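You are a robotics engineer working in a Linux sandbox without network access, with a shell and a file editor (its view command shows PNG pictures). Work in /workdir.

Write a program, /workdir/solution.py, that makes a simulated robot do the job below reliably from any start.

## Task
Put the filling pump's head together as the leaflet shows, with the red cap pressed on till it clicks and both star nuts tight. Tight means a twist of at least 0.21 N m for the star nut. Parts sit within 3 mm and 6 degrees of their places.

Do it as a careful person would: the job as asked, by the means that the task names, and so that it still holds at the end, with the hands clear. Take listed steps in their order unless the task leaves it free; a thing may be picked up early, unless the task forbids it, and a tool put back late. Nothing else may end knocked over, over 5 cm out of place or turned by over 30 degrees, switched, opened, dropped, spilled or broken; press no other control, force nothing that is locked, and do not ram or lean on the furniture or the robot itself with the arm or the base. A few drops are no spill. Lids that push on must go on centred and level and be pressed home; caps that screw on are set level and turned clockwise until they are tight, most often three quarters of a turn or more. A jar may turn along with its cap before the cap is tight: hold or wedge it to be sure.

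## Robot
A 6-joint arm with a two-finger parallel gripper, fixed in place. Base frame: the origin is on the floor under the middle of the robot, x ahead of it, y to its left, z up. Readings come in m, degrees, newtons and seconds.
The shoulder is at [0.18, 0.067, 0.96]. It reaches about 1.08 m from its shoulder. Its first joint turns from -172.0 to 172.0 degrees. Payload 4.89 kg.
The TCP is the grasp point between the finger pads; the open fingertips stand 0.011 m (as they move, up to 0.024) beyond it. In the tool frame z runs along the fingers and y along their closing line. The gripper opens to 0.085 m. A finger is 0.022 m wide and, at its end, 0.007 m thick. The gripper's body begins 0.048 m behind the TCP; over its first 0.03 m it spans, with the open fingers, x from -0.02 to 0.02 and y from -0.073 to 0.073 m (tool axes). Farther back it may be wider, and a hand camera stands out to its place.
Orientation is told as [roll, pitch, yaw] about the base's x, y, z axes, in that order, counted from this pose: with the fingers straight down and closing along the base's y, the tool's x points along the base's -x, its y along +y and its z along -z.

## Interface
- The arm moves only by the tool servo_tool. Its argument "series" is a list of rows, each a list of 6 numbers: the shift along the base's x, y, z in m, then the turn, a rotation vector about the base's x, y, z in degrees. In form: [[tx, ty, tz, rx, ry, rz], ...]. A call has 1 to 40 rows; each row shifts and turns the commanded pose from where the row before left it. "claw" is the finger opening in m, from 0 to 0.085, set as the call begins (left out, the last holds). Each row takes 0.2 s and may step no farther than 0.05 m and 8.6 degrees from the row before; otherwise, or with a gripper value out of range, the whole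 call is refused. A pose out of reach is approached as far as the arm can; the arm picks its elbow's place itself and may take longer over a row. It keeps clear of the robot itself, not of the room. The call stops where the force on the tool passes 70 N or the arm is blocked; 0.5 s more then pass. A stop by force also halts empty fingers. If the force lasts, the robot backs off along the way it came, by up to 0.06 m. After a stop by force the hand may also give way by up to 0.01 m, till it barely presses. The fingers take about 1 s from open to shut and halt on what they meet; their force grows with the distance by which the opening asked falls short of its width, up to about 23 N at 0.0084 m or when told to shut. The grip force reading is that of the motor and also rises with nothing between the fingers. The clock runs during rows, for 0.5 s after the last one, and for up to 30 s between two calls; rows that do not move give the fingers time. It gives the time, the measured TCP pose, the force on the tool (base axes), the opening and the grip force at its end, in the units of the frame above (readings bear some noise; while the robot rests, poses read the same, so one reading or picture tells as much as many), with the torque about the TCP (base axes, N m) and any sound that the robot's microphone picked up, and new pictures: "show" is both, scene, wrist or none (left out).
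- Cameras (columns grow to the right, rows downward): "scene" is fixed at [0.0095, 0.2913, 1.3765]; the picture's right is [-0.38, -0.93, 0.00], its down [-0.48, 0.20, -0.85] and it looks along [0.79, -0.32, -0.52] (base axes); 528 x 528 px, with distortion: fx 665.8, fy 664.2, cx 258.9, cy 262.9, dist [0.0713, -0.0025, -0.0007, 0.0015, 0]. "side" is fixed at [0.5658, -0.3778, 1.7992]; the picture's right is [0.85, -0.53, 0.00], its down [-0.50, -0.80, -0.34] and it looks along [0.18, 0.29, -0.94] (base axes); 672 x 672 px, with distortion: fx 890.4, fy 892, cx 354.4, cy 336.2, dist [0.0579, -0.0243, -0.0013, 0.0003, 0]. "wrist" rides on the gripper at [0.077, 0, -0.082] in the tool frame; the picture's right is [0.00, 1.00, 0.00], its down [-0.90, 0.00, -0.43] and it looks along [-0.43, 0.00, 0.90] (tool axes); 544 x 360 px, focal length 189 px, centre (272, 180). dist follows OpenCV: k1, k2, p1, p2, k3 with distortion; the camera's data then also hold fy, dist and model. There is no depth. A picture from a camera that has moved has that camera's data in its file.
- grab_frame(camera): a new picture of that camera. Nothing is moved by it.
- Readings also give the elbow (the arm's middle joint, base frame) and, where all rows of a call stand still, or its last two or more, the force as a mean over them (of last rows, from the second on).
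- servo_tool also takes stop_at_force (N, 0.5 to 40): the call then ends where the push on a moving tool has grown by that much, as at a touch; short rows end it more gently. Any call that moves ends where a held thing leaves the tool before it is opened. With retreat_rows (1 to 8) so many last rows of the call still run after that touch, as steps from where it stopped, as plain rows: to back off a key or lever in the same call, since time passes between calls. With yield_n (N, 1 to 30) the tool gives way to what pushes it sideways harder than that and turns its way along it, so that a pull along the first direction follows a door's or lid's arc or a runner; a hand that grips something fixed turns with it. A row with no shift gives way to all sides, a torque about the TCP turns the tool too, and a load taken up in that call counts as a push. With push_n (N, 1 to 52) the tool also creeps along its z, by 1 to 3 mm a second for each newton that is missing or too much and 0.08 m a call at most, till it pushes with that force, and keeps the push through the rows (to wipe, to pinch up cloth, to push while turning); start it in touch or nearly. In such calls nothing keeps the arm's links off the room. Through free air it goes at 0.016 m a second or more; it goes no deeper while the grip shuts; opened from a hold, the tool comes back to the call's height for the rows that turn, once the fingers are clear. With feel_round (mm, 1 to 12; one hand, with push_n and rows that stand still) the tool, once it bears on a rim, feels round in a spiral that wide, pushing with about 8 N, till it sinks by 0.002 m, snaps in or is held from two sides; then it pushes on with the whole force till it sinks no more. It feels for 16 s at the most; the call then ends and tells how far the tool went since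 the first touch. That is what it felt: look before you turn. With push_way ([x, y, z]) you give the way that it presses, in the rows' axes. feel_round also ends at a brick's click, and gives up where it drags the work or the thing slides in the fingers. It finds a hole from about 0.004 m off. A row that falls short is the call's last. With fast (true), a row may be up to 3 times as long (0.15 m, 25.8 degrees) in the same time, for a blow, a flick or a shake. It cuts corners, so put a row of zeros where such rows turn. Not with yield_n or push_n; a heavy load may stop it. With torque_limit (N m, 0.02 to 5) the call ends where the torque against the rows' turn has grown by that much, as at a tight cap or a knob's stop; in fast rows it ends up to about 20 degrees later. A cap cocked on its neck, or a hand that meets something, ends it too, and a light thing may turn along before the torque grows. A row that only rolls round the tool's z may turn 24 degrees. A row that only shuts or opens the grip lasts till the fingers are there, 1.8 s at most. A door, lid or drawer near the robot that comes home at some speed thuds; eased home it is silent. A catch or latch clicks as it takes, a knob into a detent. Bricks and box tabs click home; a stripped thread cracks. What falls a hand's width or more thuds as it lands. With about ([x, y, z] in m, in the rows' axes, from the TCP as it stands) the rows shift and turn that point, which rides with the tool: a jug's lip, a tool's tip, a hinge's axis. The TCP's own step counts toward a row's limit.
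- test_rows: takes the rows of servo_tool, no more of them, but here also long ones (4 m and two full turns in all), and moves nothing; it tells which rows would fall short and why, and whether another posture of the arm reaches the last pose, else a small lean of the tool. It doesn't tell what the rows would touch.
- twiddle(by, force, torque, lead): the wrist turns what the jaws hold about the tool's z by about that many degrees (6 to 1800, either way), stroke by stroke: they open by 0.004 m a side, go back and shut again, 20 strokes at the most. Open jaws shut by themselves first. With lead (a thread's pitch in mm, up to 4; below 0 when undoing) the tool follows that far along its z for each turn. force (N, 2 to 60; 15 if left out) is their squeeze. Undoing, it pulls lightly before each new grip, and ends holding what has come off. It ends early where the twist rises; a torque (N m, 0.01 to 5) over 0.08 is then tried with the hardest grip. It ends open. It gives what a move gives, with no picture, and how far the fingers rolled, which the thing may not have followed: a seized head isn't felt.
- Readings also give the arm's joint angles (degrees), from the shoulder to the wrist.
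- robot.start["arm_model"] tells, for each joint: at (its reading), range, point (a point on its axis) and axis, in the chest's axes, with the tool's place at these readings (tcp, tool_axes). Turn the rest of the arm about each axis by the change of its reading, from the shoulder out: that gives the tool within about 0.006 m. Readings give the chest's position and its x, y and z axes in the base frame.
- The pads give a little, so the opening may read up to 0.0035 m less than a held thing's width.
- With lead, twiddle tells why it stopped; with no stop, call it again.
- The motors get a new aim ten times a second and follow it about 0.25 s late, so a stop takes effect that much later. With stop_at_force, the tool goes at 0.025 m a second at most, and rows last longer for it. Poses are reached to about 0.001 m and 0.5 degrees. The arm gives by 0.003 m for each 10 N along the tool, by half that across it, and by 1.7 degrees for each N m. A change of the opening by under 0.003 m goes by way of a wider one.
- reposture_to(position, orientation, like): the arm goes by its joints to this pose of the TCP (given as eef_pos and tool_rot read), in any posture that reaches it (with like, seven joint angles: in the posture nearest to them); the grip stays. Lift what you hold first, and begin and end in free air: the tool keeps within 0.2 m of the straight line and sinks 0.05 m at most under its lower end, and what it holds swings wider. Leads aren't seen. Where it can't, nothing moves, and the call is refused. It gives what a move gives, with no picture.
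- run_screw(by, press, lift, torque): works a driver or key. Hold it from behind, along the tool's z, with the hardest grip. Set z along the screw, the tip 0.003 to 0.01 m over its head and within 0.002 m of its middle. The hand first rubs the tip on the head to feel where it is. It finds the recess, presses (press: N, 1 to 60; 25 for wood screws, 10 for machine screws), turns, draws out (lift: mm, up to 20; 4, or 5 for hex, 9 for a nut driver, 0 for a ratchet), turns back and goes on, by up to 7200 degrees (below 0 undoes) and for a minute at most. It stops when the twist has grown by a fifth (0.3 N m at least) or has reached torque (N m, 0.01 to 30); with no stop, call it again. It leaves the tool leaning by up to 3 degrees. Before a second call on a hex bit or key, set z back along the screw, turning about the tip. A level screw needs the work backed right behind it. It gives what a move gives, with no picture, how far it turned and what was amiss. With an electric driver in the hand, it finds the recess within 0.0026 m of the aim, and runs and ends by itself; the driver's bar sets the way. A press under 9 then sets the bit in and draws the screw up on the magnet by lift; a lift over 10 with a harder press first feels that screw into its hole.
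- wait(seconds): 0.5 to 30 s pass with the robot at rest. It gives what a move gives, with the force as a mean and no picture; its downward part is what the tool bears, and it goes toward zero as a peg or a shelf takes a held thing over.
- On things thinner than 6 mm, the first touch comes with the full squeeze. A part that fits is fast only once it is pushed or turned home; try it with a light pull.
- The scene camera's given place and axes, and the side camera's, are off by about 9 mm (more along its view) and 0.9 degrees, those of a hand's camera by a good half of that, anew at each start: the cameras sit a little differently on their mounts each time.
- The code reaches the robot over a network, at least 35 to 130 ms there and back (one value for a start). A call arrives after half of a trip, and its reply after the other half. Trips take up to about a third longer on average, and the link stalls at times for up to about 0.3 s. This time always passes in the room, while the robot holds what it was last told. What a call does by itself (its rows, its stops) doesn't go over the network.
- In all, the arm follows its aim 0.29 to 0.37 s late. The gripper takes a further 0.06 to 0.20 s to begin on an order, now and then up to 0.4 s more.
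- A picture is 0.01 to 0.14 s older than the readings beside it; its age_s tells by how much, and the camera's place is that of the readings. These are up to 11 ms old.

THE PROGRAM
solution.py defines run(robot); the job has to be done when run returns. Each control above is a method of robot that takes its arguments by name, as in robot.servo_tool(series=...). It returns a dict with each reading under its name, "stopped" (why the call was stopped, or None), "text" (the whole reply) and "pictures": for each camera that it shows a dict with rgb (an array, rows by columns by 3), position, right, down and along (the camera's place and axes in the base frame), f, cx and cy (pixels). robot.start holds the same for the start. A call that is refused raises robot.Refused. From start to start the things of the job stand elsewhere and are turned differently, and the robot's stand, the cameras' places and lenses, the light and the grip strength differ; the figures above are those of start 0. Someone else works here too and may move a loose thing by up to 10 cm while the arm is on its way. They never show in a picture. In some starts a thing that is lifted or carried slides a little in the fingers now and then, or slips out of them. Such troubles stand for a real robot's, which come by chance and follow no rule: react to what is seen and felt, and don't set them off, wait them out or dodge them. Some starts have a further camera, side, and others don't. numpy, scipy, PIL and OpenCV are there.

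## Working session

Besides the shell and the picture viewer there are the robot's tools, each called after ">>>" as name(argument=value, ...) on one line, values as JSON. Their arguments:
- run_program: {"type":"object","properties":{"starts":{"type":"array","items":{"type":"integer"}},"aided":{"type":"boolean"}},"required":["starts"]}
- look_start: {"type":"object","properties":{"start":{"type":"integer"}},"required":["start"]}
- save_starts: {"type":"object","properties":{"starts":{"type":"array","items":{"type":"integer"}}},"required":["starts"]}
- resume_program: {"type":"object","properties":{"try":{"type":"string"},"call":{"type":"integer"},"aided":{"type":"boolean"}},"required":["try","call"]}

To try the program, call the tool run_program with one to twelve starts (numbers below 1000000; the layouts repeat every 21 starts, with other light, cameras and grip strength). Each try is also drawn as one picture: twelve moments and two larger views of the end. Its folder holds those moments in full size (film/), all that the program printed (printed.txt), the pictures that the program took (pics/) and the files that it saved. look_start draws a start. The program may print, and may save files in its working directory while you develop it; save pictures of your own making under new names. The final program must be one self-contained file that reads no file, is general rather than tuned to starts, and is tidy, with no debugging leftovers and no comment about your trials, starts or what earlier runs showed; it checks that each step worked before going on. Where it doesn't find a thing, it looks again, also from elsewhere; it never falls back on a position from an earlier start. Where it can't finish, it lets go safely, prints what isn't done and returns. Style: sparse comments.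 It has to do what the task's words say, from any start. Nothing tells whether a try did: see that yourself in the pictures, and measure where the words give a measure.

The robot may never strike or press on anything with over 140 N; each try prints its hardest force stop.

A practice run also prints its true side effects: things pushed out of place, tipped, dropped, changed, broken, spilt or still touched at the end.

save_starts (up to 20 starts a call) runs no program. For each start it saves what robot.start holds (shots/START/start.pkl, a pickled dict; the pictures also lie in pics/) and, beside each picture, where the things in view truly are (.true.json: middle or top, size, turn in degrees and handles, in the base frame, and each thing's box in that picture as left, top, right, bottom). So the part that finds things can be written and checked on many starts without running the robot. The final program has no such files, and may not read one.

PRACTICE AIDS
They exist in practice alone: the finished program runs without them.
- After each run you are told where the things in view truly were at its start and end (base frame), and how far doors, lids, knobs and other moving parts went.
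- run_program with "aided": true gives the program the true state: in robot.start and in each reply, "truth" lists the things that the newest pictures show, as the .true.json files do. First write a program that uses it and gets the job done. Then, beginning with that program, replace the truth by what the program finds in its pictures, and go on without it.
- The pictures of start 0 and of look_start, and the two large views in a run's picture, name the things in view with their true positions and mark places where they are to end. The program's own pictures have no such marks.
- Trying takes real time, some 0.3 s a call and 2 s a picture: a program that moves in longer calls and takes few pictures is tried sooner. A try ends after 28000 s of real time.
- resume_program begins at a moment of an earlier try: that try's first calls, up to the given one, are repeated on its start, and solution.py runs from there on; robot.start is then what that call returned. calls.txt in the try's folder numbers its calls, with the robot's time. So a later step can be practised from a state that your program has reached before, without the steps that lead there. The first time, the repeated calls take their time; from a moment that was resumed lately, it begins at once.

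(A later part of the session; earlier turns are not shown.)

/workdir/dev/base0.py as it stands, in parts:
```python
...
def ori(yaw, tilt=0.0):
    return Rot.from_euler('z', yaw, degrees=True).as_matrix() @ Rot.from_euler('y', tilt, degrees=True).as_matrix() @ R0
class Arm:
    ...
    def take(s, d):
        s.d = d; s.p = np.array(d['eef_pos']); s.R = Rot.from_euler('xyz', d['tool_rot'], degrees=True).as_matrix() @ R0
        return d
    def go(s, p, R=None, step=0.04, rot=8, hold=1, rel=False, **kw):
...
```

View /workdir/v.png

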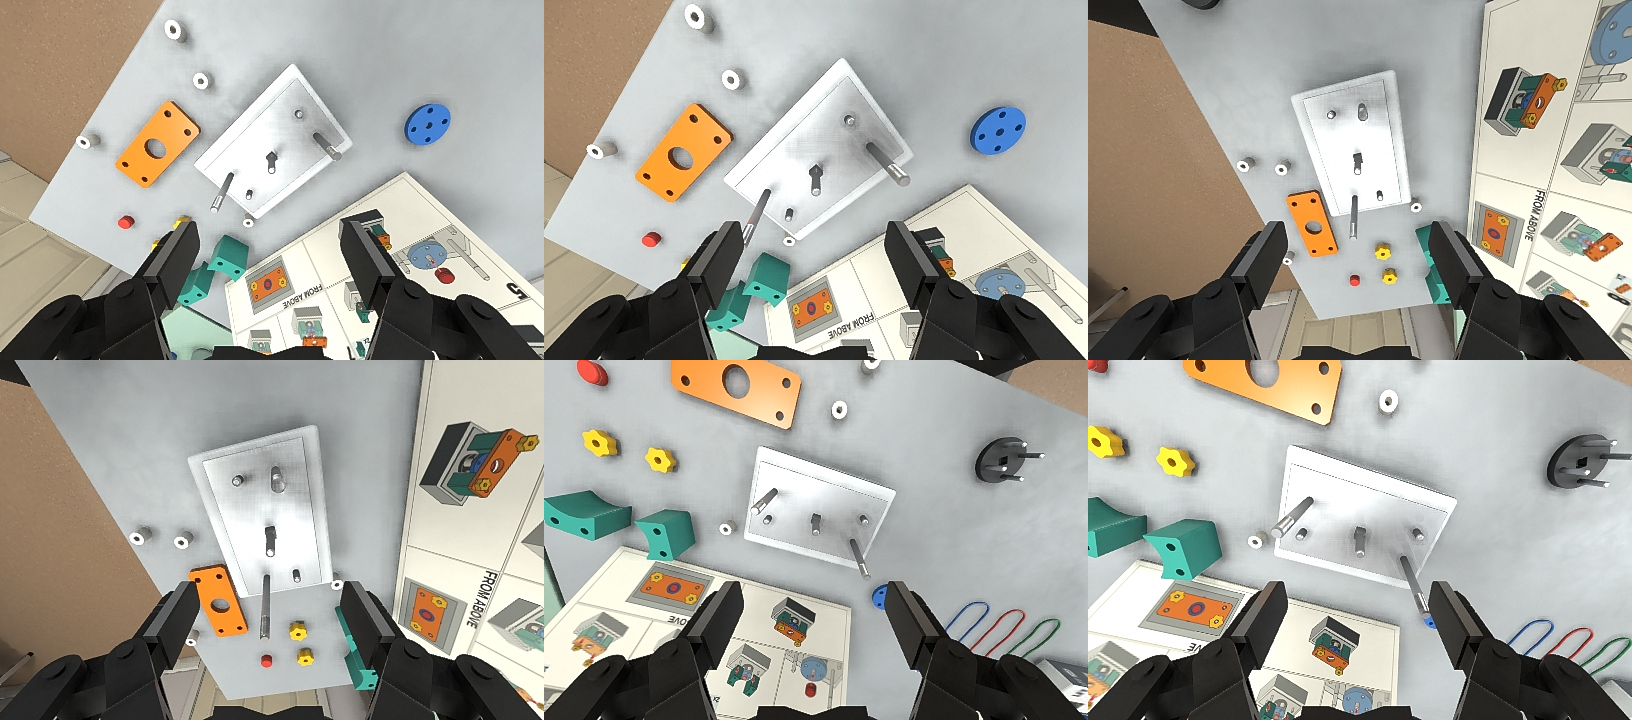

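View /workdir/v2.png

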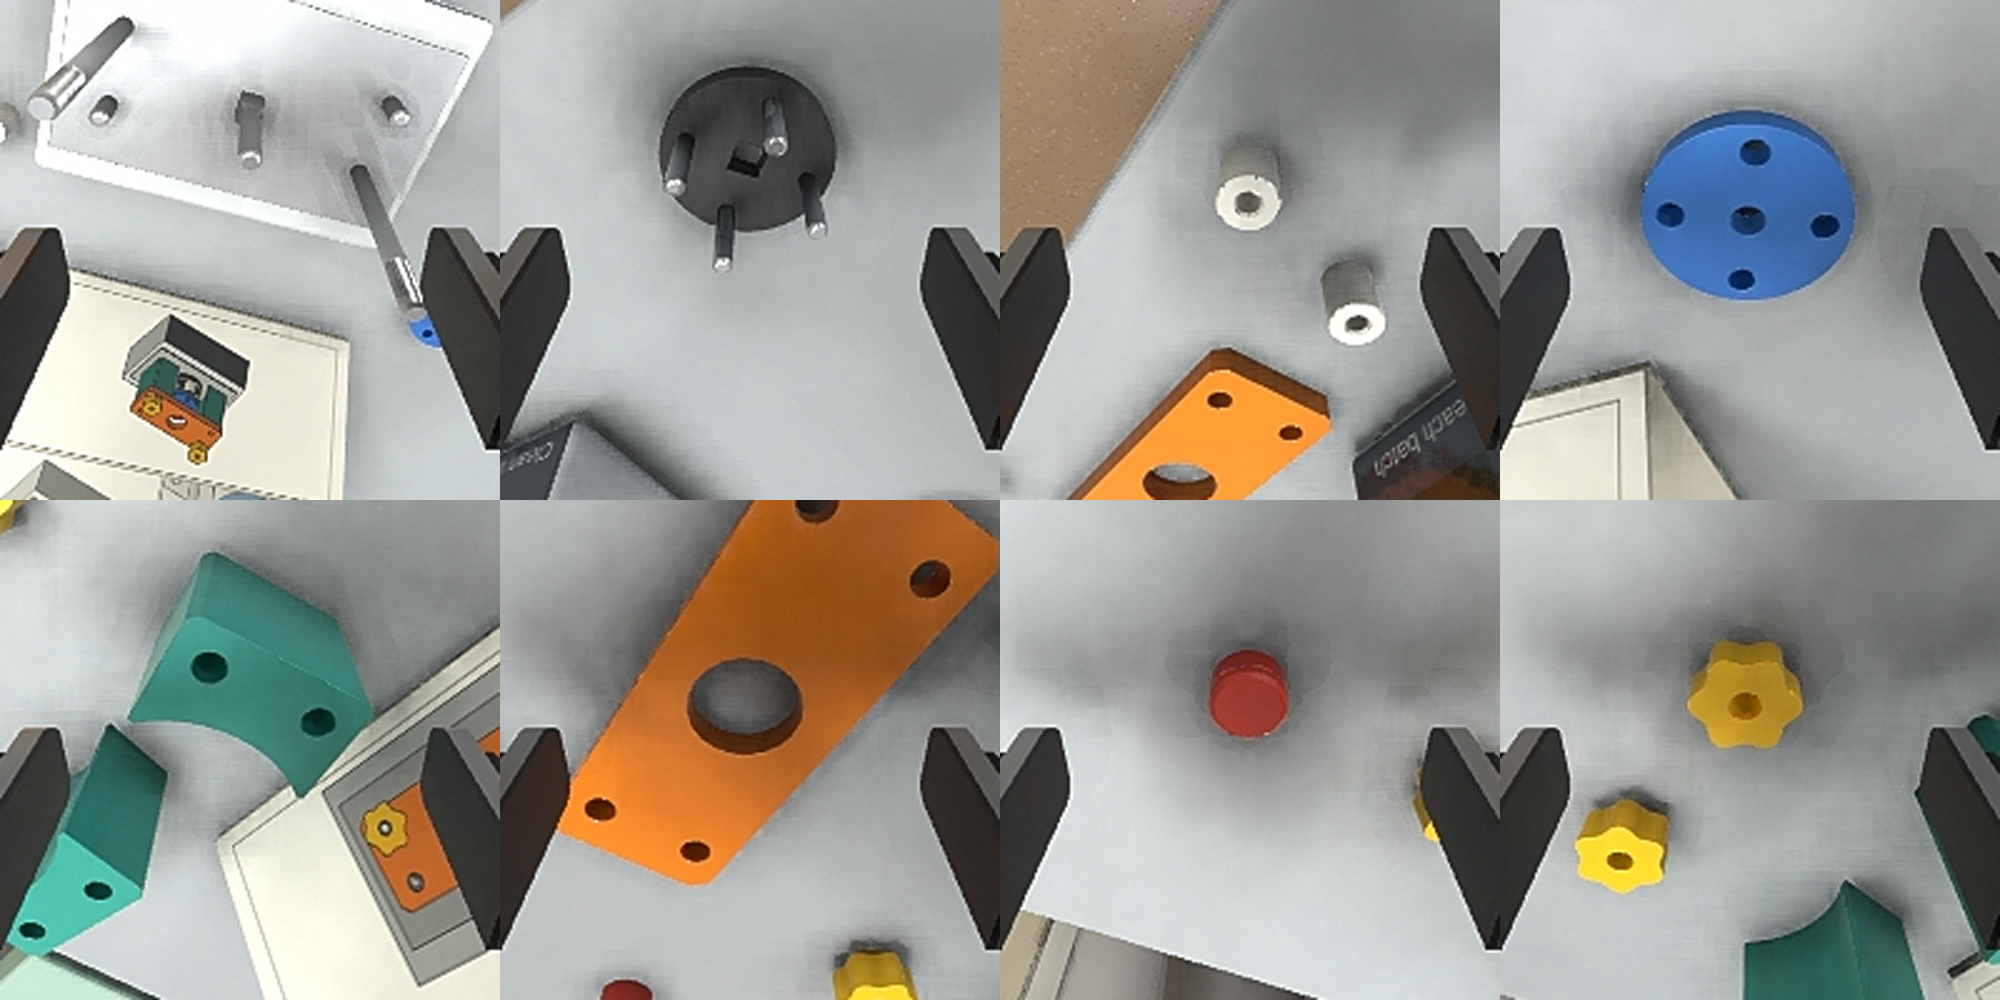

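```bash
cd /workdir; python3 -c "
import cv2,pickle,numpy as np
o=pickle.load(open('runs/003_start2/out.pkl','rb'))
ims=[d['pictures']['wrist']['rgb'][:,:,::-1] for _,d,_ in o]
a=cv2.resize(ims[1][50:260,170:380],None,fx=4.5,fy=4.5,interpolation=cv2.INTER_CUBIC)
b=cv2.resize(ims[5][70:280,175:385],None,fx=4.5,fy=4.5,interpolation=cv2.INTER_CUBIC)
cv2.imwrite('v.png',np.hstack([a,b]))
for _,d,e in o[:3]: print({k:v for k,v in d['pictures']['wrist'].items() if k!='rgb'}, e['eef_pos'],e['tool_rot'])
print(o[0][2]['text']); print(o[0][2].keys())
"
```

```text
{'position': array([ 0.4659, -0.3869,  1.0319]), 'right': array([ 6.882e-01,  7.255e-01, -7.000e-04]), 'down': array([ 0.6559, -0.6218,  0.428 ]), 'along': array([ 0.3101, -0.295 , -0.9038]), 'f': 189.4, 'cx': 272.0, 'cy': 180.0, 'age_s': 0.041} [0.5206, -0.4404, 0.95] [0.1, 0.2, -43.5]
{'position': array([ 0.4652, -0.3865,  0.9881]), 'right': array([ 6.880e-01,  7.256e-01, -7.000e-04]), 'down': array([ 0.656 , -0.6215,  0.4283]), 'along': array([ 0.3104, -0.2951, -0.9036]), 'f': 189.4, 'cx': 272.0, 'cy': 180.0, 'age_s': 0.044} [0.5201, -0.4398, 0.9059] [0.1, 0.2, -43.4]
{'position': array([ 0.5388, -0.3635,  1.0321]), 'right': array([ 9.728e-01, -2.318e-01,  3.000e-04]), 'down': array([-0.2092, -0.8773,  0.4318]), 'along': array([-0.0998, -0.4201, -0.902 ]), 'f': 189.4, 'cx': 272.0, 'cy': 180.0, 'age_s': 0.049} [0.5203, -0.439, 0.9502] [0.1, 0.0, -103.4]
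t: 4.6
eef_pos: [0.5206, -0.4404, 0.95]
tool_rot: [0.1, 0.2, -43.5]
contact_force: [0.3, 0.9, -0.4]
wrist_torque: [0.02, -0.03, 0.0]
grip_width: 0.0852
finger_force: 0.0
joint angles: [-55.8, 22.9, 0.0, 91.0, 113.7, 90.0, -12.4]
elbow: [0.1574, -0.1326, 1.3524]
joints allow a turn about the tool's z of: [180.0, -160.0]
chest position: [0.0001, -0.0, 0.96]
chest axes: [[1.0, -0.0001, 0.0], [0.0001, 1.0, 0.0], [0.0, 0.0, 1.0]]
dict_keys(['stopped', 'text', 't', 'eef_pos', 'tool_rot', 'contact_force', 'wrist_torque', 'grip_width', 'finger_force', 'joint angles', 'elbow', "joints allow a turn about the tool's z of", 'chest position', 'chest axes', 'truth', 'pictures'])
```

View /workdir/v.png

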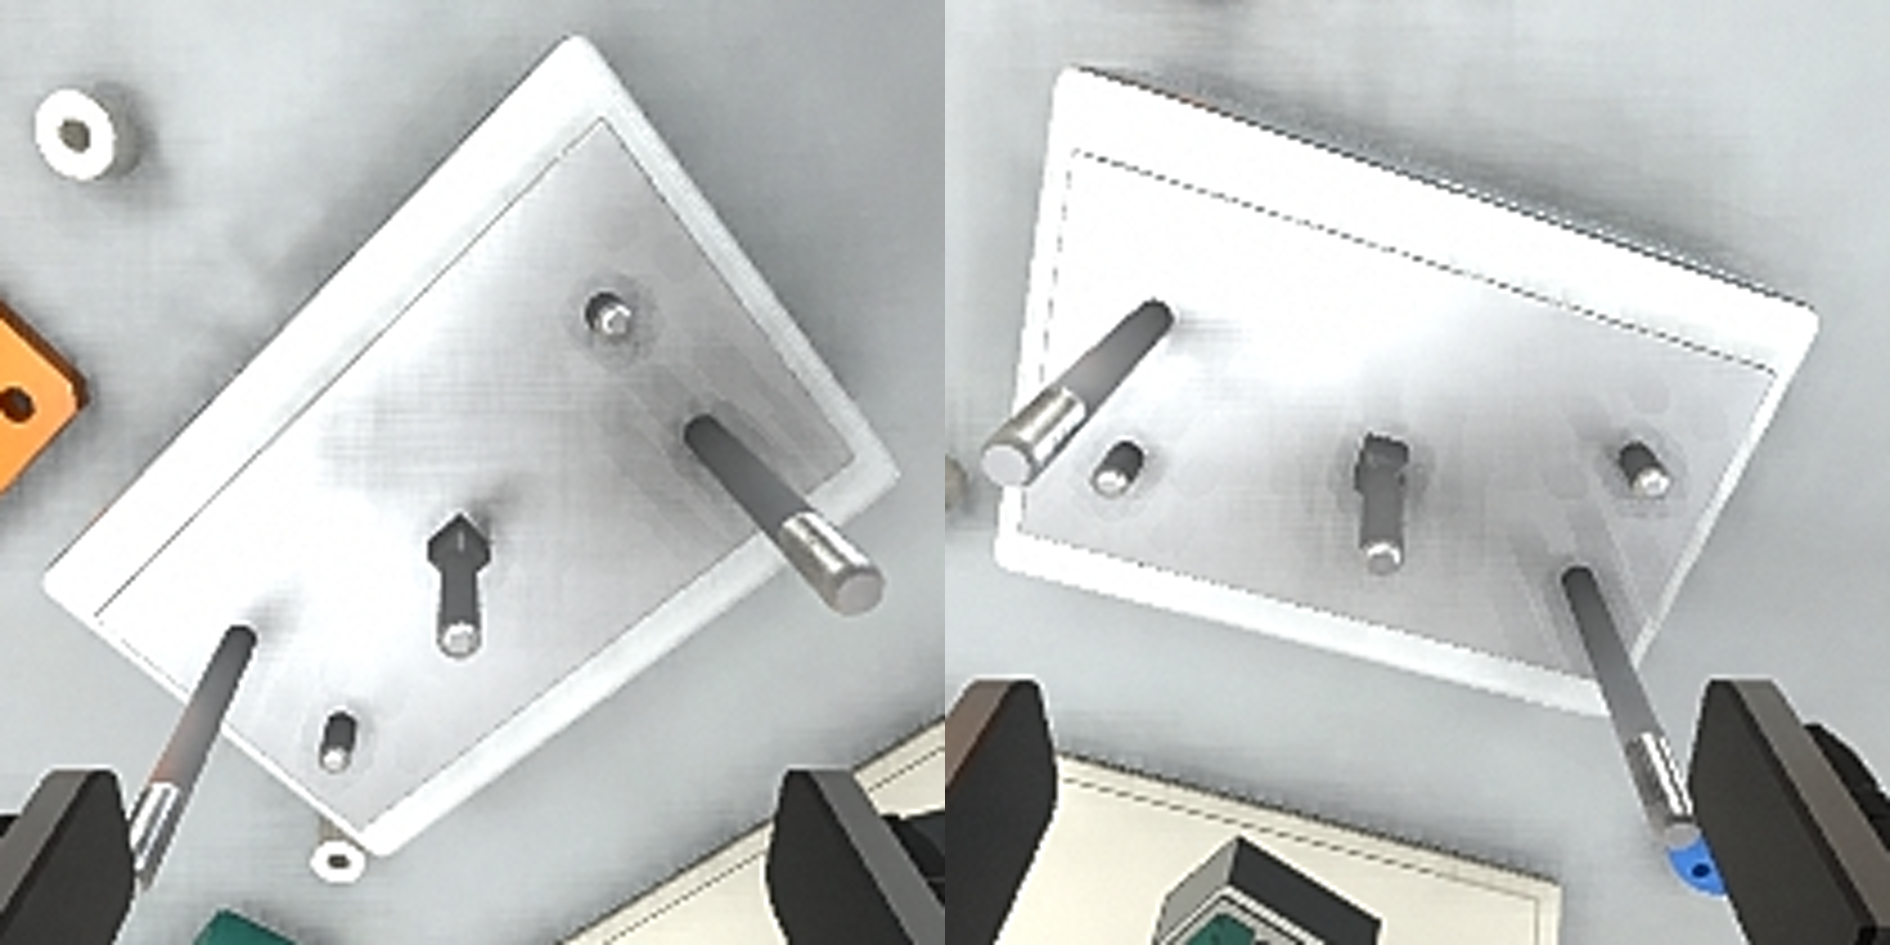

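```bash
cd /workdir; cat dev/base0.py > solution.py; cat >> solution.py <<'E'
def run(robot):
    a = Arm(robot); T = robot.start['truth']; out = []
    def snap(tag, cam='wrist'):
        d = robot.grab_frame(camera=cam); out.append((tag, d, a.d))
    def raw(rows, **kw):
        p = a.p.copy(); R = a.R.copy(); a.take(robot.servo_tool(series=rows, **kw))
        print('raw', np.round(np.sum(rows, 0)[:3]*1000, 2), len(rows), 'moved', np.round((a.p - p)*1000, 1), np.round(Rot.from_matrix(a.R @ R.T).as_rotvec(degrees=True), 2), a.d['eef_pos'], a.d['contact_force'], a.d['t'], a.d['stopped'], a.d['grip_width'])
    dr = [t for t in T if t['name'] == 'pump drive'][0]; c = np.array(dr['centre'])
    a.go([*a.p[:2], 1.05], a.R)
    a.go([c[0], c[1], 0.95], ori(-45))
    Z = [0]*6
    for i in range(3): raw([Z])
    for i in range(2): raw([Z]*5)
    for d in (.0003, .001, .003):
        for ax in (0, 1, 2):
            for sg in (1, 1, -1, -1):
                r = [0]*6; r[ax] = sg*d; raw([r])
    for i in range(3): raw([[0,0,-.002,0,0,0]]*5)
    for i in range(3): raw([[0,0,.01,0,0,0]])
    for i in range(3): raw([[0,0,0,0,0,.3]])
    a.cp, a.cR = a.p.copy(), a.R.copy()
    for yaw in (-135, -90, -45, 0, 45, 90):
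        a.go([c[0], c[1], 0.905], ori(yaw), rel=True); snap('drive')
    a.go([c[0], c[1], 0.905], ori(-90), rel=True)
    a.go([c[0], c[1], 0.85], ori(-90), rel=True); snap('drive'); snap('g', 'scene'); snap('g', 'side')
    a.go([c[0], c[1], 0.95], ori(-90), rel=True)
    a.go([0.5, -0.27, 0.95], ori(-45), rel=True)
    for w in (0.085, 0.06, 0.035, 0.02, 0.0):
        a.go([0.5, -0.27, 0.775], ori(-45), rel=True, claw=w, hold=5)
        snap('w%g' % w)
        if w in (0.085, 0.0): snap('g', 'scene')
        raw([[0,0,-.001,0,0,0]]*30, stop_at_force=4)
        print(a.d['text'])
        raw([Z]*4)
        raw([[0,0,-.001,0,0,0]]+[Z]*4)
    a.go([0.5, -0.27, 0.85], ori(-45), rel=True, claw=.085)
    pickle.dump(out, open('out.pkl', 'wb'))
E
```

```text
(no output)
```

>>> run_program(starts=[2], aided=true)

```text
start 2: the program ran to its end; ended at 133 s after 99 calls; force stops 0; side effects: none; picture: runs/004_start2/film.png
truly, at the start (base frame, m): pump drive middle [0.52, -0.438, 0.811], turned -91.0 degrees; pump rotor middle [0.388, -0.212, 0.759], turned -53.0 degrees; pump roller middle [0.344, -0.426, 0.75], turned -127.0 degrees; pump roller middle [0.59, -0.561, 0.75], turned 10.0 degrees; pump roller middle [0.33, -0.628, 0.75], turned -28.0 degrees; pump roller middle [0.397, -0.444, 0.75], turned -38.0 degrees; rotor disc middle [0.654, -0.254, 0.744], turned 62.0 degrees; track shoe middle [0.617, -0.638, 0.768], turned 100.0 degrees; track shoe middle [0.616, -0.742, 0.768], turned -10.0 degrees; rotor guard middle [0.404, -0.568, 0.745], turned -92.0 degrees; retaining cap middle [0.441, -0.729, 0.747], turned 152.0 degrees; star nut middle [0.517, -0.656, 0.748], turned -26.0 degrees; star nut middle [0.518, -0.73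, 0.748], turned 0.0 degrees; red source line middle [0.705, 0.024, 0.743]; blue source line middle [0.705, -0.065, 0.743]; red line plug middle [0.831, 0.003, 0.746], turned -90.0 degrees
truly, at the end (base frame, m): pump drive middle [0.52, -0.438, 0.811], turned -91.0 degrees; pump rotor middle [0.388, -0.212, 0.759], turned -53.0 degrees; pump roller middle [0.344, -0.426, 0.75], turned -127.0 degrees; pump roller middle [0.59, -0.561, 0.75], turned 10.0 degrees; pump roller middle [0.33, -0.628, 0.75], turned -28.0 degrees; pump roller middle [0.397, -0.444, 0.75], turned -38.0 degrees; rotor disc middle [0.654, -0.254, 0.744], turned 62.0 degrees; track shoe middle [0.617, -0.638, 0.768], turned 100.0 degrees; track shoe middle [0.616, -0.742, 0.768], turned -10.0 degrees; rotor guard middle [0.404, -0.568, 0.745], turned -92.0 degrees; retaining cap middle [0.441, -0.729, 0.747], turned 152.0 degrees; star nut middle [0.517, -0.656, 0.748], turned -26.0 degrees; star nut middle [0.518, -0.73, 0.748], turned 0.0 degrees; blue source line middle [0.705, -0.065, 0.743]; red source line middle [0.705, 0.024, 0.743]; pump leaflet middle [0.784, -0.527, 0.873], turned -93.0 degrees
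 -0.4  0. ] [0. 0. 0.] [0.5002, -0.2705, 0.763] [1.3, 1.6, 3.1] 114.4 None 0.0352
go [ 0.5   -0.27   0.775] err mm [ 0.4  0.5 -0.7] rot [0.  0.  0.2] F [-0.2, -0.1, -0.6] t 116.4 None
raw [  0.   0. -30.] 30 moved [ -0.2  -0.7 -10.2] [0. 0. 0.] [0.5002, -0.2702, 0.7641] [0.7, -0.7, -0.5] 119.7 stopped in row 12: the force on the tool changed by as much as was asked; the commanded pose now lies on the row's line, as far along as the tool got 0.0205
t: 119.7
eef_pos: [0.5002, -0.2702, 0.7641]
tool_rot: [0.0, 0.0, -44.8]
contact_force: [0.7, -0.7, -0.5]
wrist_torque: [0.0, 0.01, 0.02]
grip_width: 0.0205
finger_force: 0.0
joint angles: [-46.6, 26.9, 0.0, 121.3, 148.1, 90.0, -1.8]
elbow: [0.198, -0.1376, 1.3389]
joints allow a turn about the tool's z of: [170.0, -170.0]
chest position: [0.0001, -0.0, 0.96]
chest axes: [[1.0, 0.0, 0.0], [0.0, 1.0, 0.0], [0.0, 0.0, 1.0]]
stopped in row 12: the force on the tool changed by as much as was asked; the commanded pose now lies on the row's line, as far along as the tool got
raw [0 0 0] 4 moved [0.  0.1 0. ] [0. 0. 0.] [0.5002, -0.2701, 0.7641] [-0.2, 0.4, 0.0] 121.3 None 0.0205
raw [ 0.  0. -1.] 5 moved [0. 0. 0.] [0. 0. 0.] [0.5002, -0.2701, 0.7641] [-1.3, 0.7, 3.5] 123.1 None 0.0205
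go [ 0.5   -0.27   0.775] err mm [-1.1  0.2 -1. ] rot [0.07 0.07 0.2 ] F [-0.5, -0.3, -0.1] t 125.1 None
raw [  0.   0. -30.] 30 moved [  0.9  -0.1 -10.1] [0. 0. 0.] [0.4998, -0.2699, 0.7639] [0.5, 0.7, 0.1] 128.4 stopped in row 12: the force on the tool changed by as much as was asked; the commanded pose now lies on the row's line, as far along as the tool got 0.0
t: 128.4
eef_pos: [0.4998, -0.2699, 0.7639]
tool_rot: [0.0, 0.1, -44.8]
contact_force: [0.5, 0.7, 0.1]
wrist_torque: [0.0, 0.03, 0.04]
grip_width: 0.0
finger_force: 23.1
joint angles: [-46.6, 26.8, 0.0, 121.4, 148.2, 90.0, -1.8]
elbow: [0.1962, -0.134, 1.3381]
joints allow a turn about the tool's z of: [170.0, -170.0]
chest position: [0.0001, -0.0, 0.96]
chest axes: [[1.0, 0.0, 0.0], [0.0, 1.0, 0.0], [0.0, 0.0, 1.0]]
stopped in row 12: the force on the tool changed by as much as was asked; the commanded pose now lies on the row's line, as far along as the tool got
raw [0 0 0] 4 moved [0. 0. 0.] [0. 0. 0.] [0.4998, -0.2699, 0.7639] [-0.1, 0.3, 1.4] 130.0 None 0.0
raw [ 0.  0. -1.] 5 moved [0. 0. 0.] [-0.07 -0.07  0.  ] [0.4998, -0.2699, 0.7639] [-1.1, 0.6, 2.2] 131.8 None 0.0
go [ 0.5  -0.27  0.85] err mm [ 0.3 -1.3  0.3] rot [ 0.14 -0.   -0.1 ] F [-0.5, -0.4, 0.1] t 133.4 None
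```

```bash
cd /workdir; grep -v -e '^elbow' -e '^chest' -e '^joint' -e '^tool_rot' -e '^t:' -e '^eef' runs/004_start2/printed.txt | cut -c1-170
```

```text
go [0.5606 0.0043 1.05  ] err mm [-0.2  0.5  0.1] rot [0. 0. 0.] F [0.2, -0.6, 0.1] t 1.2 None
go [ 0.52  -0.438  0.95 ] err mm [ 0.7 -2.5  0.2] rot [ 0.   -0.14  0.3 ] F [0.3, 0.9, -0.4] t 4.6 None
raw [0 0 0] 1 moved [0.1 0.2 0. ] [-0.07  0.07 -0.5 ] [0.5208, -0.4403, 0.9502] [-0.2, 0.6, 0.7] 5.6 None 0.0852
raw [0 0 0] 1 moved [0. 0. 0.] [0. 0. 0.] [0.5208, -0.4403, 0.9502] [0.1, 0.8, 0.0] 6.6 None 0.0852
raw [0 0 0] 1 moved [0. 0. 0.] [0. 0. 0.] [0.5208, -0.4403, 0.9502] [0.3, -0.1, -0.4] 7.6 None 0.0852
raw [0 0 0] 5 moved [0. 0. 0.] [0. 0. 0.] [0.5208, -0.4403, 0.9502] [0.3, -0.1, 0.8] 9.4 None 0.0852
raw [0 0 0] 5 moved [ 0.  -0.1  0. ] [0. 0. 0.] [0.5208, -0.4404, 0.9502] [0.7, -0.1, 0.5] 11.2 None 0.0852
raw [0.3 0.  0. ] 1 moved [0.4 1.5 0.1] [0. 0. 0.] [0.5212, -0.4389, 0.9503] [0.3, 0.3, -0.5] 12.2 None 0.0852
raw [0.3 0.  0. ] 1 moved [-0.1  0.  -0.1] [0. 0. 0.] [0.5211, -0.4389, 0.9502] [0.4, -0.6, -0.5] 13.2 None 0.0852
raw [-0.3  0.   0. ] 1 moved [-0.6  1.  -0.2] [0. 0. 0.] [0.5205, -0.4379, 0.95] [-0.2, 0.8, 1.3] 14.2 None 0.0852
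raw [-0.3  0.   0. ] 1 moved [ 0.   0.1 -0.1] [0. 0. 0.] [0.5205, -0.4378, 0.9499] [-0.4, 1.0, 0.7] 15.2 None 0.0852
raw [0.  0.3 0. ] 1 moved [-0.7 -1.1  0.1] [0. 0. 0.] [0.5198, -0.4389, 0.95] [-0.1, -0.3, -0.1] 16.2 None 0.0852
raw [0.  0.3 0. ] 1 moved [-0.7  1.   0.1] [0. 0. 0.] [0.5191, -0.4379, 0.9501] [0.4, -0.2, 0.1] 17.2 None 0.0852
raw [ 0.  -0.3  0. ] 1 moved [ 0.5 -0.8  0.1] [0. 0. 0.] [0.5196, -0.4387, 0.9502] [-1.0, -0.6, 1.3] 18.2 None 0.0852
raw [ 0.  -0.3  0. ] 1 moved [ 0.1 -0.1  0. ] [0. 0. 0.] [0.5197, -0.4388, 0.9502] [-0.5, 0.1, 0.2] 19.2 None 0.0852
raw [0.  0.  0.3] 1 moved [0. 0. 0.] [0. 0. 0.] [0.5197, -0.4388, 0.9502] [-0.6, 0.7, -0.1] 20.2 None 0.0852
raw [0.  0.  0.3] 1 moved [0. 0. 0.] [0. 0. 0.] [0.5197, -0.4388, 0.9502] [-0.1, 0.1, 0.9] 21.3 None 0.0852
raw [ 0.   0.  -0.3] 1 moved [0. 0. 0.] [0. 0. 0.] [0.5197, -0.4388, 0.9502] [-1.5, 0.0, 0.2] 22.3 None 0.0852
raw [ 0.   0.  -0.3] 1 moved [0. 0. 0.] [0. 0. 0.] [0.5197, -0.4388, 0.9502] [-0.1, 0.0, 0.4] 23.3 None 0.0852
raw [1. 0. 0.] 1 moved [0. 0. 0.] [0. 0. 0.] [0.5197, -0.4388, 0.9502] [-0.4, 0.6, -0.7] 24.2 None 0.0852
raw [1. 0. 0.] 1 moved [ 2.   0.3 -0.3] [0. 0. 0.] [0.5217, -0.4385, 0.9499] [0.2, 0.3, 0.9] 25.2 None 0.0852
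raw [-1.  0.  0.] 1 moved [-1.1  0.2  0.2] [0. 0. 0.] [0.5206, -0.4383, 0.9501] [-0.3, 0.3, -0.4] 26.2 None 0.0852
raw [-1.  0.  0.] 1 moved [ 0.   0.1 -0.1] [0. 0. 0.] [0.5206, -0.4382, 0.95] [0.5, 0.1, 0.5] 27.2 None 0.0852
raw [0. 1. 0.] 1 moved [-0.8  0.7  0.1] [0. 0. 0.] [0.5198, -0.4375, 0.9501] [-0.7, -0.3, 0.5] 28.2 None 0.0852
raw [0. 1. 0.] 1 moved [-0.9  1.   1. ] [0. 0. 0.] [0.5189, -0.4365, 0.9511] [1.2, 0.4, 0.0] 29.2 None 0.0852
raw [ 0. -1.  0.] 1 moved [ 0.9 -1.1 -0.7] [0. 0. 0.] [0.5198, -0.4376, 0.9504] [-0.2, 0.8, -0.5] 30.2 None 0.0852
raw [ 0. -1.  0.] 1 moved [-0.4 -1.1 -0.1] [0. 0. 0.] [0.5194, -0.4387, 0.9503] [0.5, 0.6, -0.1] 31.2 None 0.0852
raw [0. 0. 1.] 1 moved [0.4 0.3 1.1] [0. 0. 0.] [0.5198, -0.4384, 0.9514] [-0.1, 0.0, -0.6] 32.2 None 0.0852
raw [0. 0. 1.] 1 moved [-0.2 -0.1  0.9] [0. 0. 0.] [0.5196, -0.4385, 0.9523] [0.6, 0.0, 0.3] 33.2 None 0.0852
raw [ 0.  0. -1.] 1 moved [ 0.   0.3 -1. ] [0. 0. 0.] [0.5196, -0.4382, 0.9513] [-0.3, 0.0, -0.2] 34.2 None 0.0852
raw [ 0.  0. -1.] 1 moved [ 0.  -0.2 -1. ] [0. 0. 0.] [0.5196, -0.4384, 0.9503] [-0.1, -0.3, 1.2] 35.2 None 0.0852
raw [3. 0. 0.] 1 moved [ 2.9 -0.1  0.2] [0. 0. 0.] [0.5225, -0.4385, 0.9505] [-0.1, 0.0, -0.9] 36.3 None 0.0852
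raw [3. 0. 0.] 1 moved [ 2.1  0.4 -0.2] [0. 0. 0.] [0.5246, -0.4381, 0.9503] [0.4, 0.7, 0.6] 37.3 None 0.0852
raw [-3.  0.  0.] 1 moved [-1.8 -0.4  0. ] [0. 0. 0.] [0.5228, -0.4385, 0.9503] [0.1, 0.1, -0.4] 38.3 None 0.0852
raw [-3.  0.  0.] 1 moved [-3.6 -0.4  0.1] [ 0.07 -0.07  0.  ] [0.5192, -0.4389, 0.9504] [0.0, -0.1, -0.3] 39.3 None 0.0852
raw [0. 3. 0.] 1 moved [-0.3  3.  -0.2] [-0.07  0.07 -0.  ] [0.5189, -0.4359, 0.9502] [1.3, -1.0, -0.5] 40.3 None 0.0852
raw [0. 3. 0.] 1 moved [0.3 3.1 0.3] [0. 0. 0.] [0.5192, -0.4328, 0.9505] [-0.1, -0.7, -0.3] 41.3 None 0.0852
raw [ 0. -3.  0.] 1 moved [-0.3 -3.1 -0.2] [0. 0. 0.] [0.5189, -0.4359, 0.9503] [-0.5, -0.6, -0.8] 42.3 None 0.0852
raw [ 0. -3.  0.] 1 moved [ 0.  -2.4  0.1] [0. 0. 0.] [0.5189, -0.4383, 0.9504] [0.9, -0.6, -0.3] 43.3 None 0.0852
raw [0. 0. 3.] 1 moved [ 0.4 -0.2  3.4] [0. 0. 0.] [0.5193, -0.4385, 0.9538] [0.3, 1.2, -0.4] 44.3 None 0.0852
raw [0. 0. 3.] 1 moved [-0.2 -0.1  2.7] [0. 0. 0.] [0.5191, -0.4386, 0.9565] [-0.3, -1.2, -0.6] 45.3 None 0.0852
raw [ 0.  0. -3.] 1 moved [ 0.   0.  -2.7] [0. 0. 0.] [0.5191, -0.4386, 0.9538] [0.2, -1.0, -0.7] 46.3 None 0.0852
raw [ 0.  0. -3.] 1 moved [ 0.2 -0.1 -2.7] [0. 0. 0.] [0.5193, -0.4387, 0.9511] [-0.5, 0.2, 0.3] 47.3 None 0.0852
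raw [  0.   0. -10.] 5 moved [ -0.1   0.3 -10.3] [0. 0. 0.] [0.5192, -0.4384, 0.9408] [-0.5, 0.4, 0.3] 49.1 None 0.0852
raw [  0.   0. -10.] 5 moved [  0.   -0.3 -10.5] [0. 0. 0.] [0.5192, -0.4387, 0.9303] [-0.5, -0.4, -0.5] 50.9 None 0.0852
raw [  0.   0. -10.] 5 moved [  1.1   0.6 -10. ] [0. 0. 0.] [0.5203, -0.4381, 0.9203] [-1.3, 0.9, -0.9] 52.7 None 0.0852
raw [ 0.  0. 10.] 1 moved [-0.6  0.5  9.6] [0. 0. 0.] [0.5197, -0.4376, 0.9299] [-0.4, 0.0, -0.9] 53.6 None 0.0852
raw [ 0.  0. 10.] 1 moved [-0.2  0.3 10.7] [0. 0. 0.] [0.5195, -0.4373, 0.9406] [-0.1, 0.6, 0.0] 54.7 None 0.0852
raw [ 0.  0. 10.] 1 moved [ 0.1 -0.2  8.9] [0. 0. 0.] [0.5196, -0.4375, 0.9495] [1.1, 0.3, 0.0] 55.7 None 0.0852
raw [0. 0. 0.] 1 moved [ 0.5 -0.3  0.1] [-0.  -0.   0.5] [0.5201, -0.4378, 0.9496] [-0.6, 0.7, -0.3] 56.7 None 0.0852
raw [0. 0. 0.] 1 moved [0. 0. 0.] [0. 0. 0.] [0.5201, -0.4378, 0.9496] [1.1, 0.7, 1.0] 57.7 None 0.0852
raw [0. 0. 0.] 1 moved [0.  0.  0.1] [0.  0.  0.5] [0.5201, -0.4378, 0.9497] [-0.1, 0.0, 0.4] 58.7 None 0.0852
go [ 0.52  -0.438  0.905] err mm [-0.7 -0.5  0.5] rot [0.14 0.14 0.2 ] F [0.0, 0.4, -1.0] t 62.1 None
go [ 0.52  -0.438  0.905] err mm [0.2 0.  1. ] rot [ 0.3 -0.1  0.1] F [-1.0, 0.0, 0.5] t 64.4 None
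go [ 0.52  -0.438  0.905] err mm [ 0.4  0.1 -1. ] rot [ 0.28 -0.14 -0.3 ] F [-0.3, -0.8, -0.5] t 66.8 None
go [ 0.52  -0.438  0.905] err mm [-0.4  0.4  0.5] rot [ 0.  -0.1  0.1] F [0.2, 0.0, 0.3] t 69.1 None
go [ 0.52  -0.438  0.905] err mm [ 0.5 -0.9 -0.3] rot [ 0.14 -0.14 -0.3 ] F [0.0, -1.0, 0.3] t 71.4 None
go [ 0.52  -0.438  0.905] err mm [-0.1  0.1  0.5] rot [ 0.1 -0.2  0.1] F [-0.3, -0.4, -0.4] t 73.7 None
go [ 0.52  -0.438  0.905] err mm [1.4 1.2 0.7] rot [-3.900e-01 -1.000e-01 -1.504e+02] F [-0.3, -1.0, 0.6] t 75.6 None
go [ 0.52  -0.438  0.85 ] err mm [ 2.   1.8 55. ] rot [-3.900e-01 -1.100e-01 -1.499e+02] F [-0.3, -0.1, -0.6] t 76.6 None
go [ 0.52  -0.438  0.95 ] err mm [  2.8   2.4 -45. ] rot [-3.900e-01 -1.100e-01 -1.499e+02] F [-0.1, -0.1, 0.3] t 78.0 None
go [ 0.5  -0.27  0.95] err mm [-1.1  0.2 -0.7] rot [0.07 0.07 0.2 ] F [-0.4, 0.8, 0.8] t 83.2 None
go [ 0.5   -0.27   0.775] err mm [0.3 2.7 1.6] rot [-0.07  0.07 -0.3 ] F [0.0, -0.2, 0.6] t 86.0 None
raw [  0.   0. -30.] 30 moved [  0.6  -1.5 -25.8] [ 0.07 -0.07  0.  ] [0.5009, -0.2688, 0.7508] [0.5, -1.0, 0.8] 92.3 stopped in row 27: the force on the tool changed by 
contact_force: [0.5, -1.0, 0.8]
wrist_torque: [0.0, -0.01, -0.01]
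grip_width: 0.0852
finger_force: 0.1
stopped in row 27: the force on the tool changed by as much as was asked; the commanded pose now lies on the row's line, as far along as the tool got
raw [0 0 0] 4 moved [-0.8 -0.6  0.2] [-0.07  0.07 -0.  ] [0.5001, -0.2694, 0.751] [0.0, -0.2, 0.1] 93.9 None 0.0852
raw [ 0.  0. -1.] 5 moved [ 0.  -0.1 -0.1] [ 0.07 -0.07  0.  ] [0.5001, -0.2695, 0.7509] [-0.2, -1.3, 1.9] 95.7 None 0.0852
go [ 0.5   -0.27   0.775] err mm [ 1.   1.1 -1.9] rot [0.  0.  0.2] F [0.3, -1.1, 1.0] t 97.7 None
raw [  0.   0. -30.] 30 moved [ -0.6  -0.7 -14.3] [0. 0. 0.] [0.5004, -0.2696, 0.7588] [-0.2, -0.2, 0.3] 101.9 stopped in row 17: the force on the tool changed by as much
contact_force: [-0.2, -0.2, 0.3]
wrist_torque: [0.0, -0.03, -0.02]
grip_width: 0.0605
finger_force: 0.4
stopped in row 17: the force on the tool changed by as much as was asked; the commanded pose now lies on the row's line, as far along as the tool got
raw [0 0 0] 4 moved [0. 0. 0.] [0. 0. 0.] [0.5004, -0.2696, 0.7588] [0.2, -0.1, 0.0] 103.5 None 0.0605
raw [ 0.  0. -1.] 5 moved [0. 0. 0.] [0. 0. 0.] [0.5004, -0.2696, 0.7588] [-0.5, 1.3, 2.1] 105.3 None 0.0605
go [ 0.5   -0.27   0.775] err mm [ 0.3  0.5 -1.1] rot [ 0.   0.  -0.3] F [-0.6, 0.1, -0.6] t 107.3 None
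raw [  0.   0. -30.] 30 moved [  0.3  -0.6 -10.9] [0. 0. 0.] [0.5006, -0.2701, 0.763] [-0.3, -0.5, -0.6] 111.0 stopped in row 15: the force on the tool changed by as much
contact_force: [-0.3, -0.5, -0.6]
wrist_torque: [0.02, -0.01, 0.0]
grip_width: 0.0352
finger_force: 0.1
stopped in row 15: the force on the tool changed by as much as was asked; the commanded pose now lies on the row's line, as far along as the tool got
raw [0 0 0] 4 moved [0. 0. 0.] [0. 0. 0.] [0.5006, -0.2701, 0.763] [-0.3, 0.3, 0.1] 112.6 None 0.0352
raw [ 0.  0. -1.] 5 moved [-0.4 -0.4  0. ] [0. 0. 0.] [0.5002, -0.2705, 0.763] [1.3, 1.6, 3.1] 114.4 None 0.0352
go [ 0.5   -0.27   0.775] err mm [ 0.4  0.5 -0.7] rot [0.  0.  0.2] F [-0.2, -0.1, -0.6] t 116.4 None
raw [  0.   0. -30.] 30 moved [ -0.2  -0.7 -10.2] [0. 0. 0.] [0.5002, -0.2702, 0.7641] [0.7, -0.7, -0.5] 119.7 stopped in row 12: the force on the tool changed by as much
contact_force: [0.7, -0.7, -0.5]
wrist_torque: [0.0, 0.01, 0.02]
grip_width: 0.0205
finger_force: 0.0
stopped in row 12: the force on the tool changed by as much as was asked; the commanded pose now lies on the row's line, as far along as the tool got
raw [0 0 0] 4 moved [0.  0.1 0. ] [0. 0. 0.] [0.5002, -0.2701, 0.7641] [-0.2, 0.4, 0.0] 121.3 None 0.0205
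raw [ 0.  0. -1.] 5 moved [0. 0. 0.] [0. 0. 0.] [0.5002, -0.2701, 0.7641] [-1.3, 0.7, 3.5] 123.1 None 0.0205
go [ 0.5   -0.27   0.775] err mm [-1.1  0.2 -1. ] rot [0.07 0.07 0.2 ] F [-0.5, -0.3, -0.1] t 125.1 None
raw [  0.   0. -30.] 30 moved [  0.9  -0.1 -10.1] [0. 0. 0.] [0.4998, -0.2699, 0.7639] [0.5, 0.7, 0.1] 128.4 stopped in row 12: the force on the tool changed by as much a
contact_force: [0.5, 0.7, 0.1]
wrist_torque: [0.0, 0.03, 0.04]
grip_width: 0.0
finger_force: 23.1
stopped in row 12: the force on the tool changed by as much as was asked; the commanded pose now lies on the row's line, as far along as the tool got
raw [0 0 0] 4 moved [0. 0. 0.] [0. 0. 0.] [0.4998, -0.2699, 0.7639] [-0.1, 0.3, 1.4] 130.0 None 0.0
raw [ 0.  0. -1.] 5 moved [0. 0. 0.] [-0.07 -0.07  0.  ] [0.4998, -0.2699, 0.7639] [-1.1, 0.6, 2.2] 131.8 None 0.0
go [ 0.5  -0.27  0.85] err mm [ 0.3 -1.3  0.3] rot [ 0.14 -0.   -0.1 ] F [-0.5, -0.4, 0.1] t 133.4 None
```

```bash
cd /workdir; python3 -c "
import cv2,pickle,numpy as np
o=pickle.load(open('runs/004_start2/out.pkl','rb'))
for i,(t,d,e) in enumerate(o): print(i,t,list(d['pictures']),e['eef_pos'],e['tool_rot'])
g=lambda i:list(o[i][1]['pictures'].values())[0]['rgb'][:,:,::-1]
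a=[cv2.resize(g(i)[y:y+260,x:x+260],None,fx=2.4,fy=2.4,interpolation=cv2.INTER_CUBIC) for i,x,y in ((7,130,60),(8,160,170),(10,40,50))]
b=[cv2.resize(g(i)[100:360,142:402],None,fx=1.8,fy=1.8,interpolation=cv2.INTER_CUBIC) for i in (9,11,12,13)]
cv2.imwrite('v.png',np.vstack([np.hstack(a),np.hstack(b)]))
print(set(tuple(pickle.load(open(f'shots/{s}/start.pkl','rb'))['chest position']) for s in range(20)))
"
```

```text
0 drive ['wrist'] [0.5193, -0.4385, 0.9055] [-0.2, 0.0, -134.8]
1 drive ['wrist'] [0.5202, -0.438, 0.906] [0.1, 0.3, -89.9]
2 drive ['wrist'] [0.5204, -0.4379, 0.904] [0.3, 0.1, -45.3]
3 drive ['wrist'] [0.5196, -0.4376, 0.9055] [0.0, -0.1, 0.1]
4 drive ['wrist'] [0.5205, -0.4389, 0.9047] [0.0, -0.2, 44.7]
5 drive ['wrist'] [0.5199, -0.4379, 0.9055] [-0.2, -0.1, 90.1]
6 drive ['wrist'] [0.522, -0.4362, 0.905] [0.3, 0.0, 120.1]
7 g ['scene'] [0.522, -0.4362, 0.905] [0.3, 0.0, 120.1]
8 g ['side'] [0.522, -0.4362, 0.905] [0.3, 0.0, 120.1]
9 w0.085 ['wrist'] [0.5003, -0.2673, 0.7766] [-0.1, 0.0, -45.3]
10 g ['scene'] [0.5003, -0.2673, 0.7766] [-0.1, 0.0, -45.3]
11 w0.06 ['wrist'] [0.501, -0.2689, 0.7731] [0.0, 0.0, -44.8]
12 w0.035 ['wrist'] [0.5003, -0.2695, 0.7739] [0.0, 0.0, -45.3]
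13 w0.02 ['wrist'] [0.5004, -0.2695, 0.7743] [0.0, 0.0, -44.8]
14 w0 ['wrist'] [0.4989, -0.2698, 0.774] [0.0, 0.1, -44.8]
15 g ['scene'] [0.4989, -0.2698, 0.774] [0.0, 0.1, -44.8]
{(0.0001, -0.0001, 0.9601), (-0.0, 0.0001, 0.9599), (0.0002, -0.0001, 0.9599), (0.0001, 0.0002, 0.96), (-0.0, 0.0001, 0.9601), (-0.0001, -0.0, 0.9599), (-0.0001, 0.0, 0.96), (-0.0, 0.0, 0.9602), (0.0001, 0.0, 0.96), (-0.0001, -0.0, 0.9601), (0.0001, -0.0001, 0.9599), (-0.0, 0.0, 0.9599), (0.0, 0.0, 0.96)}
```

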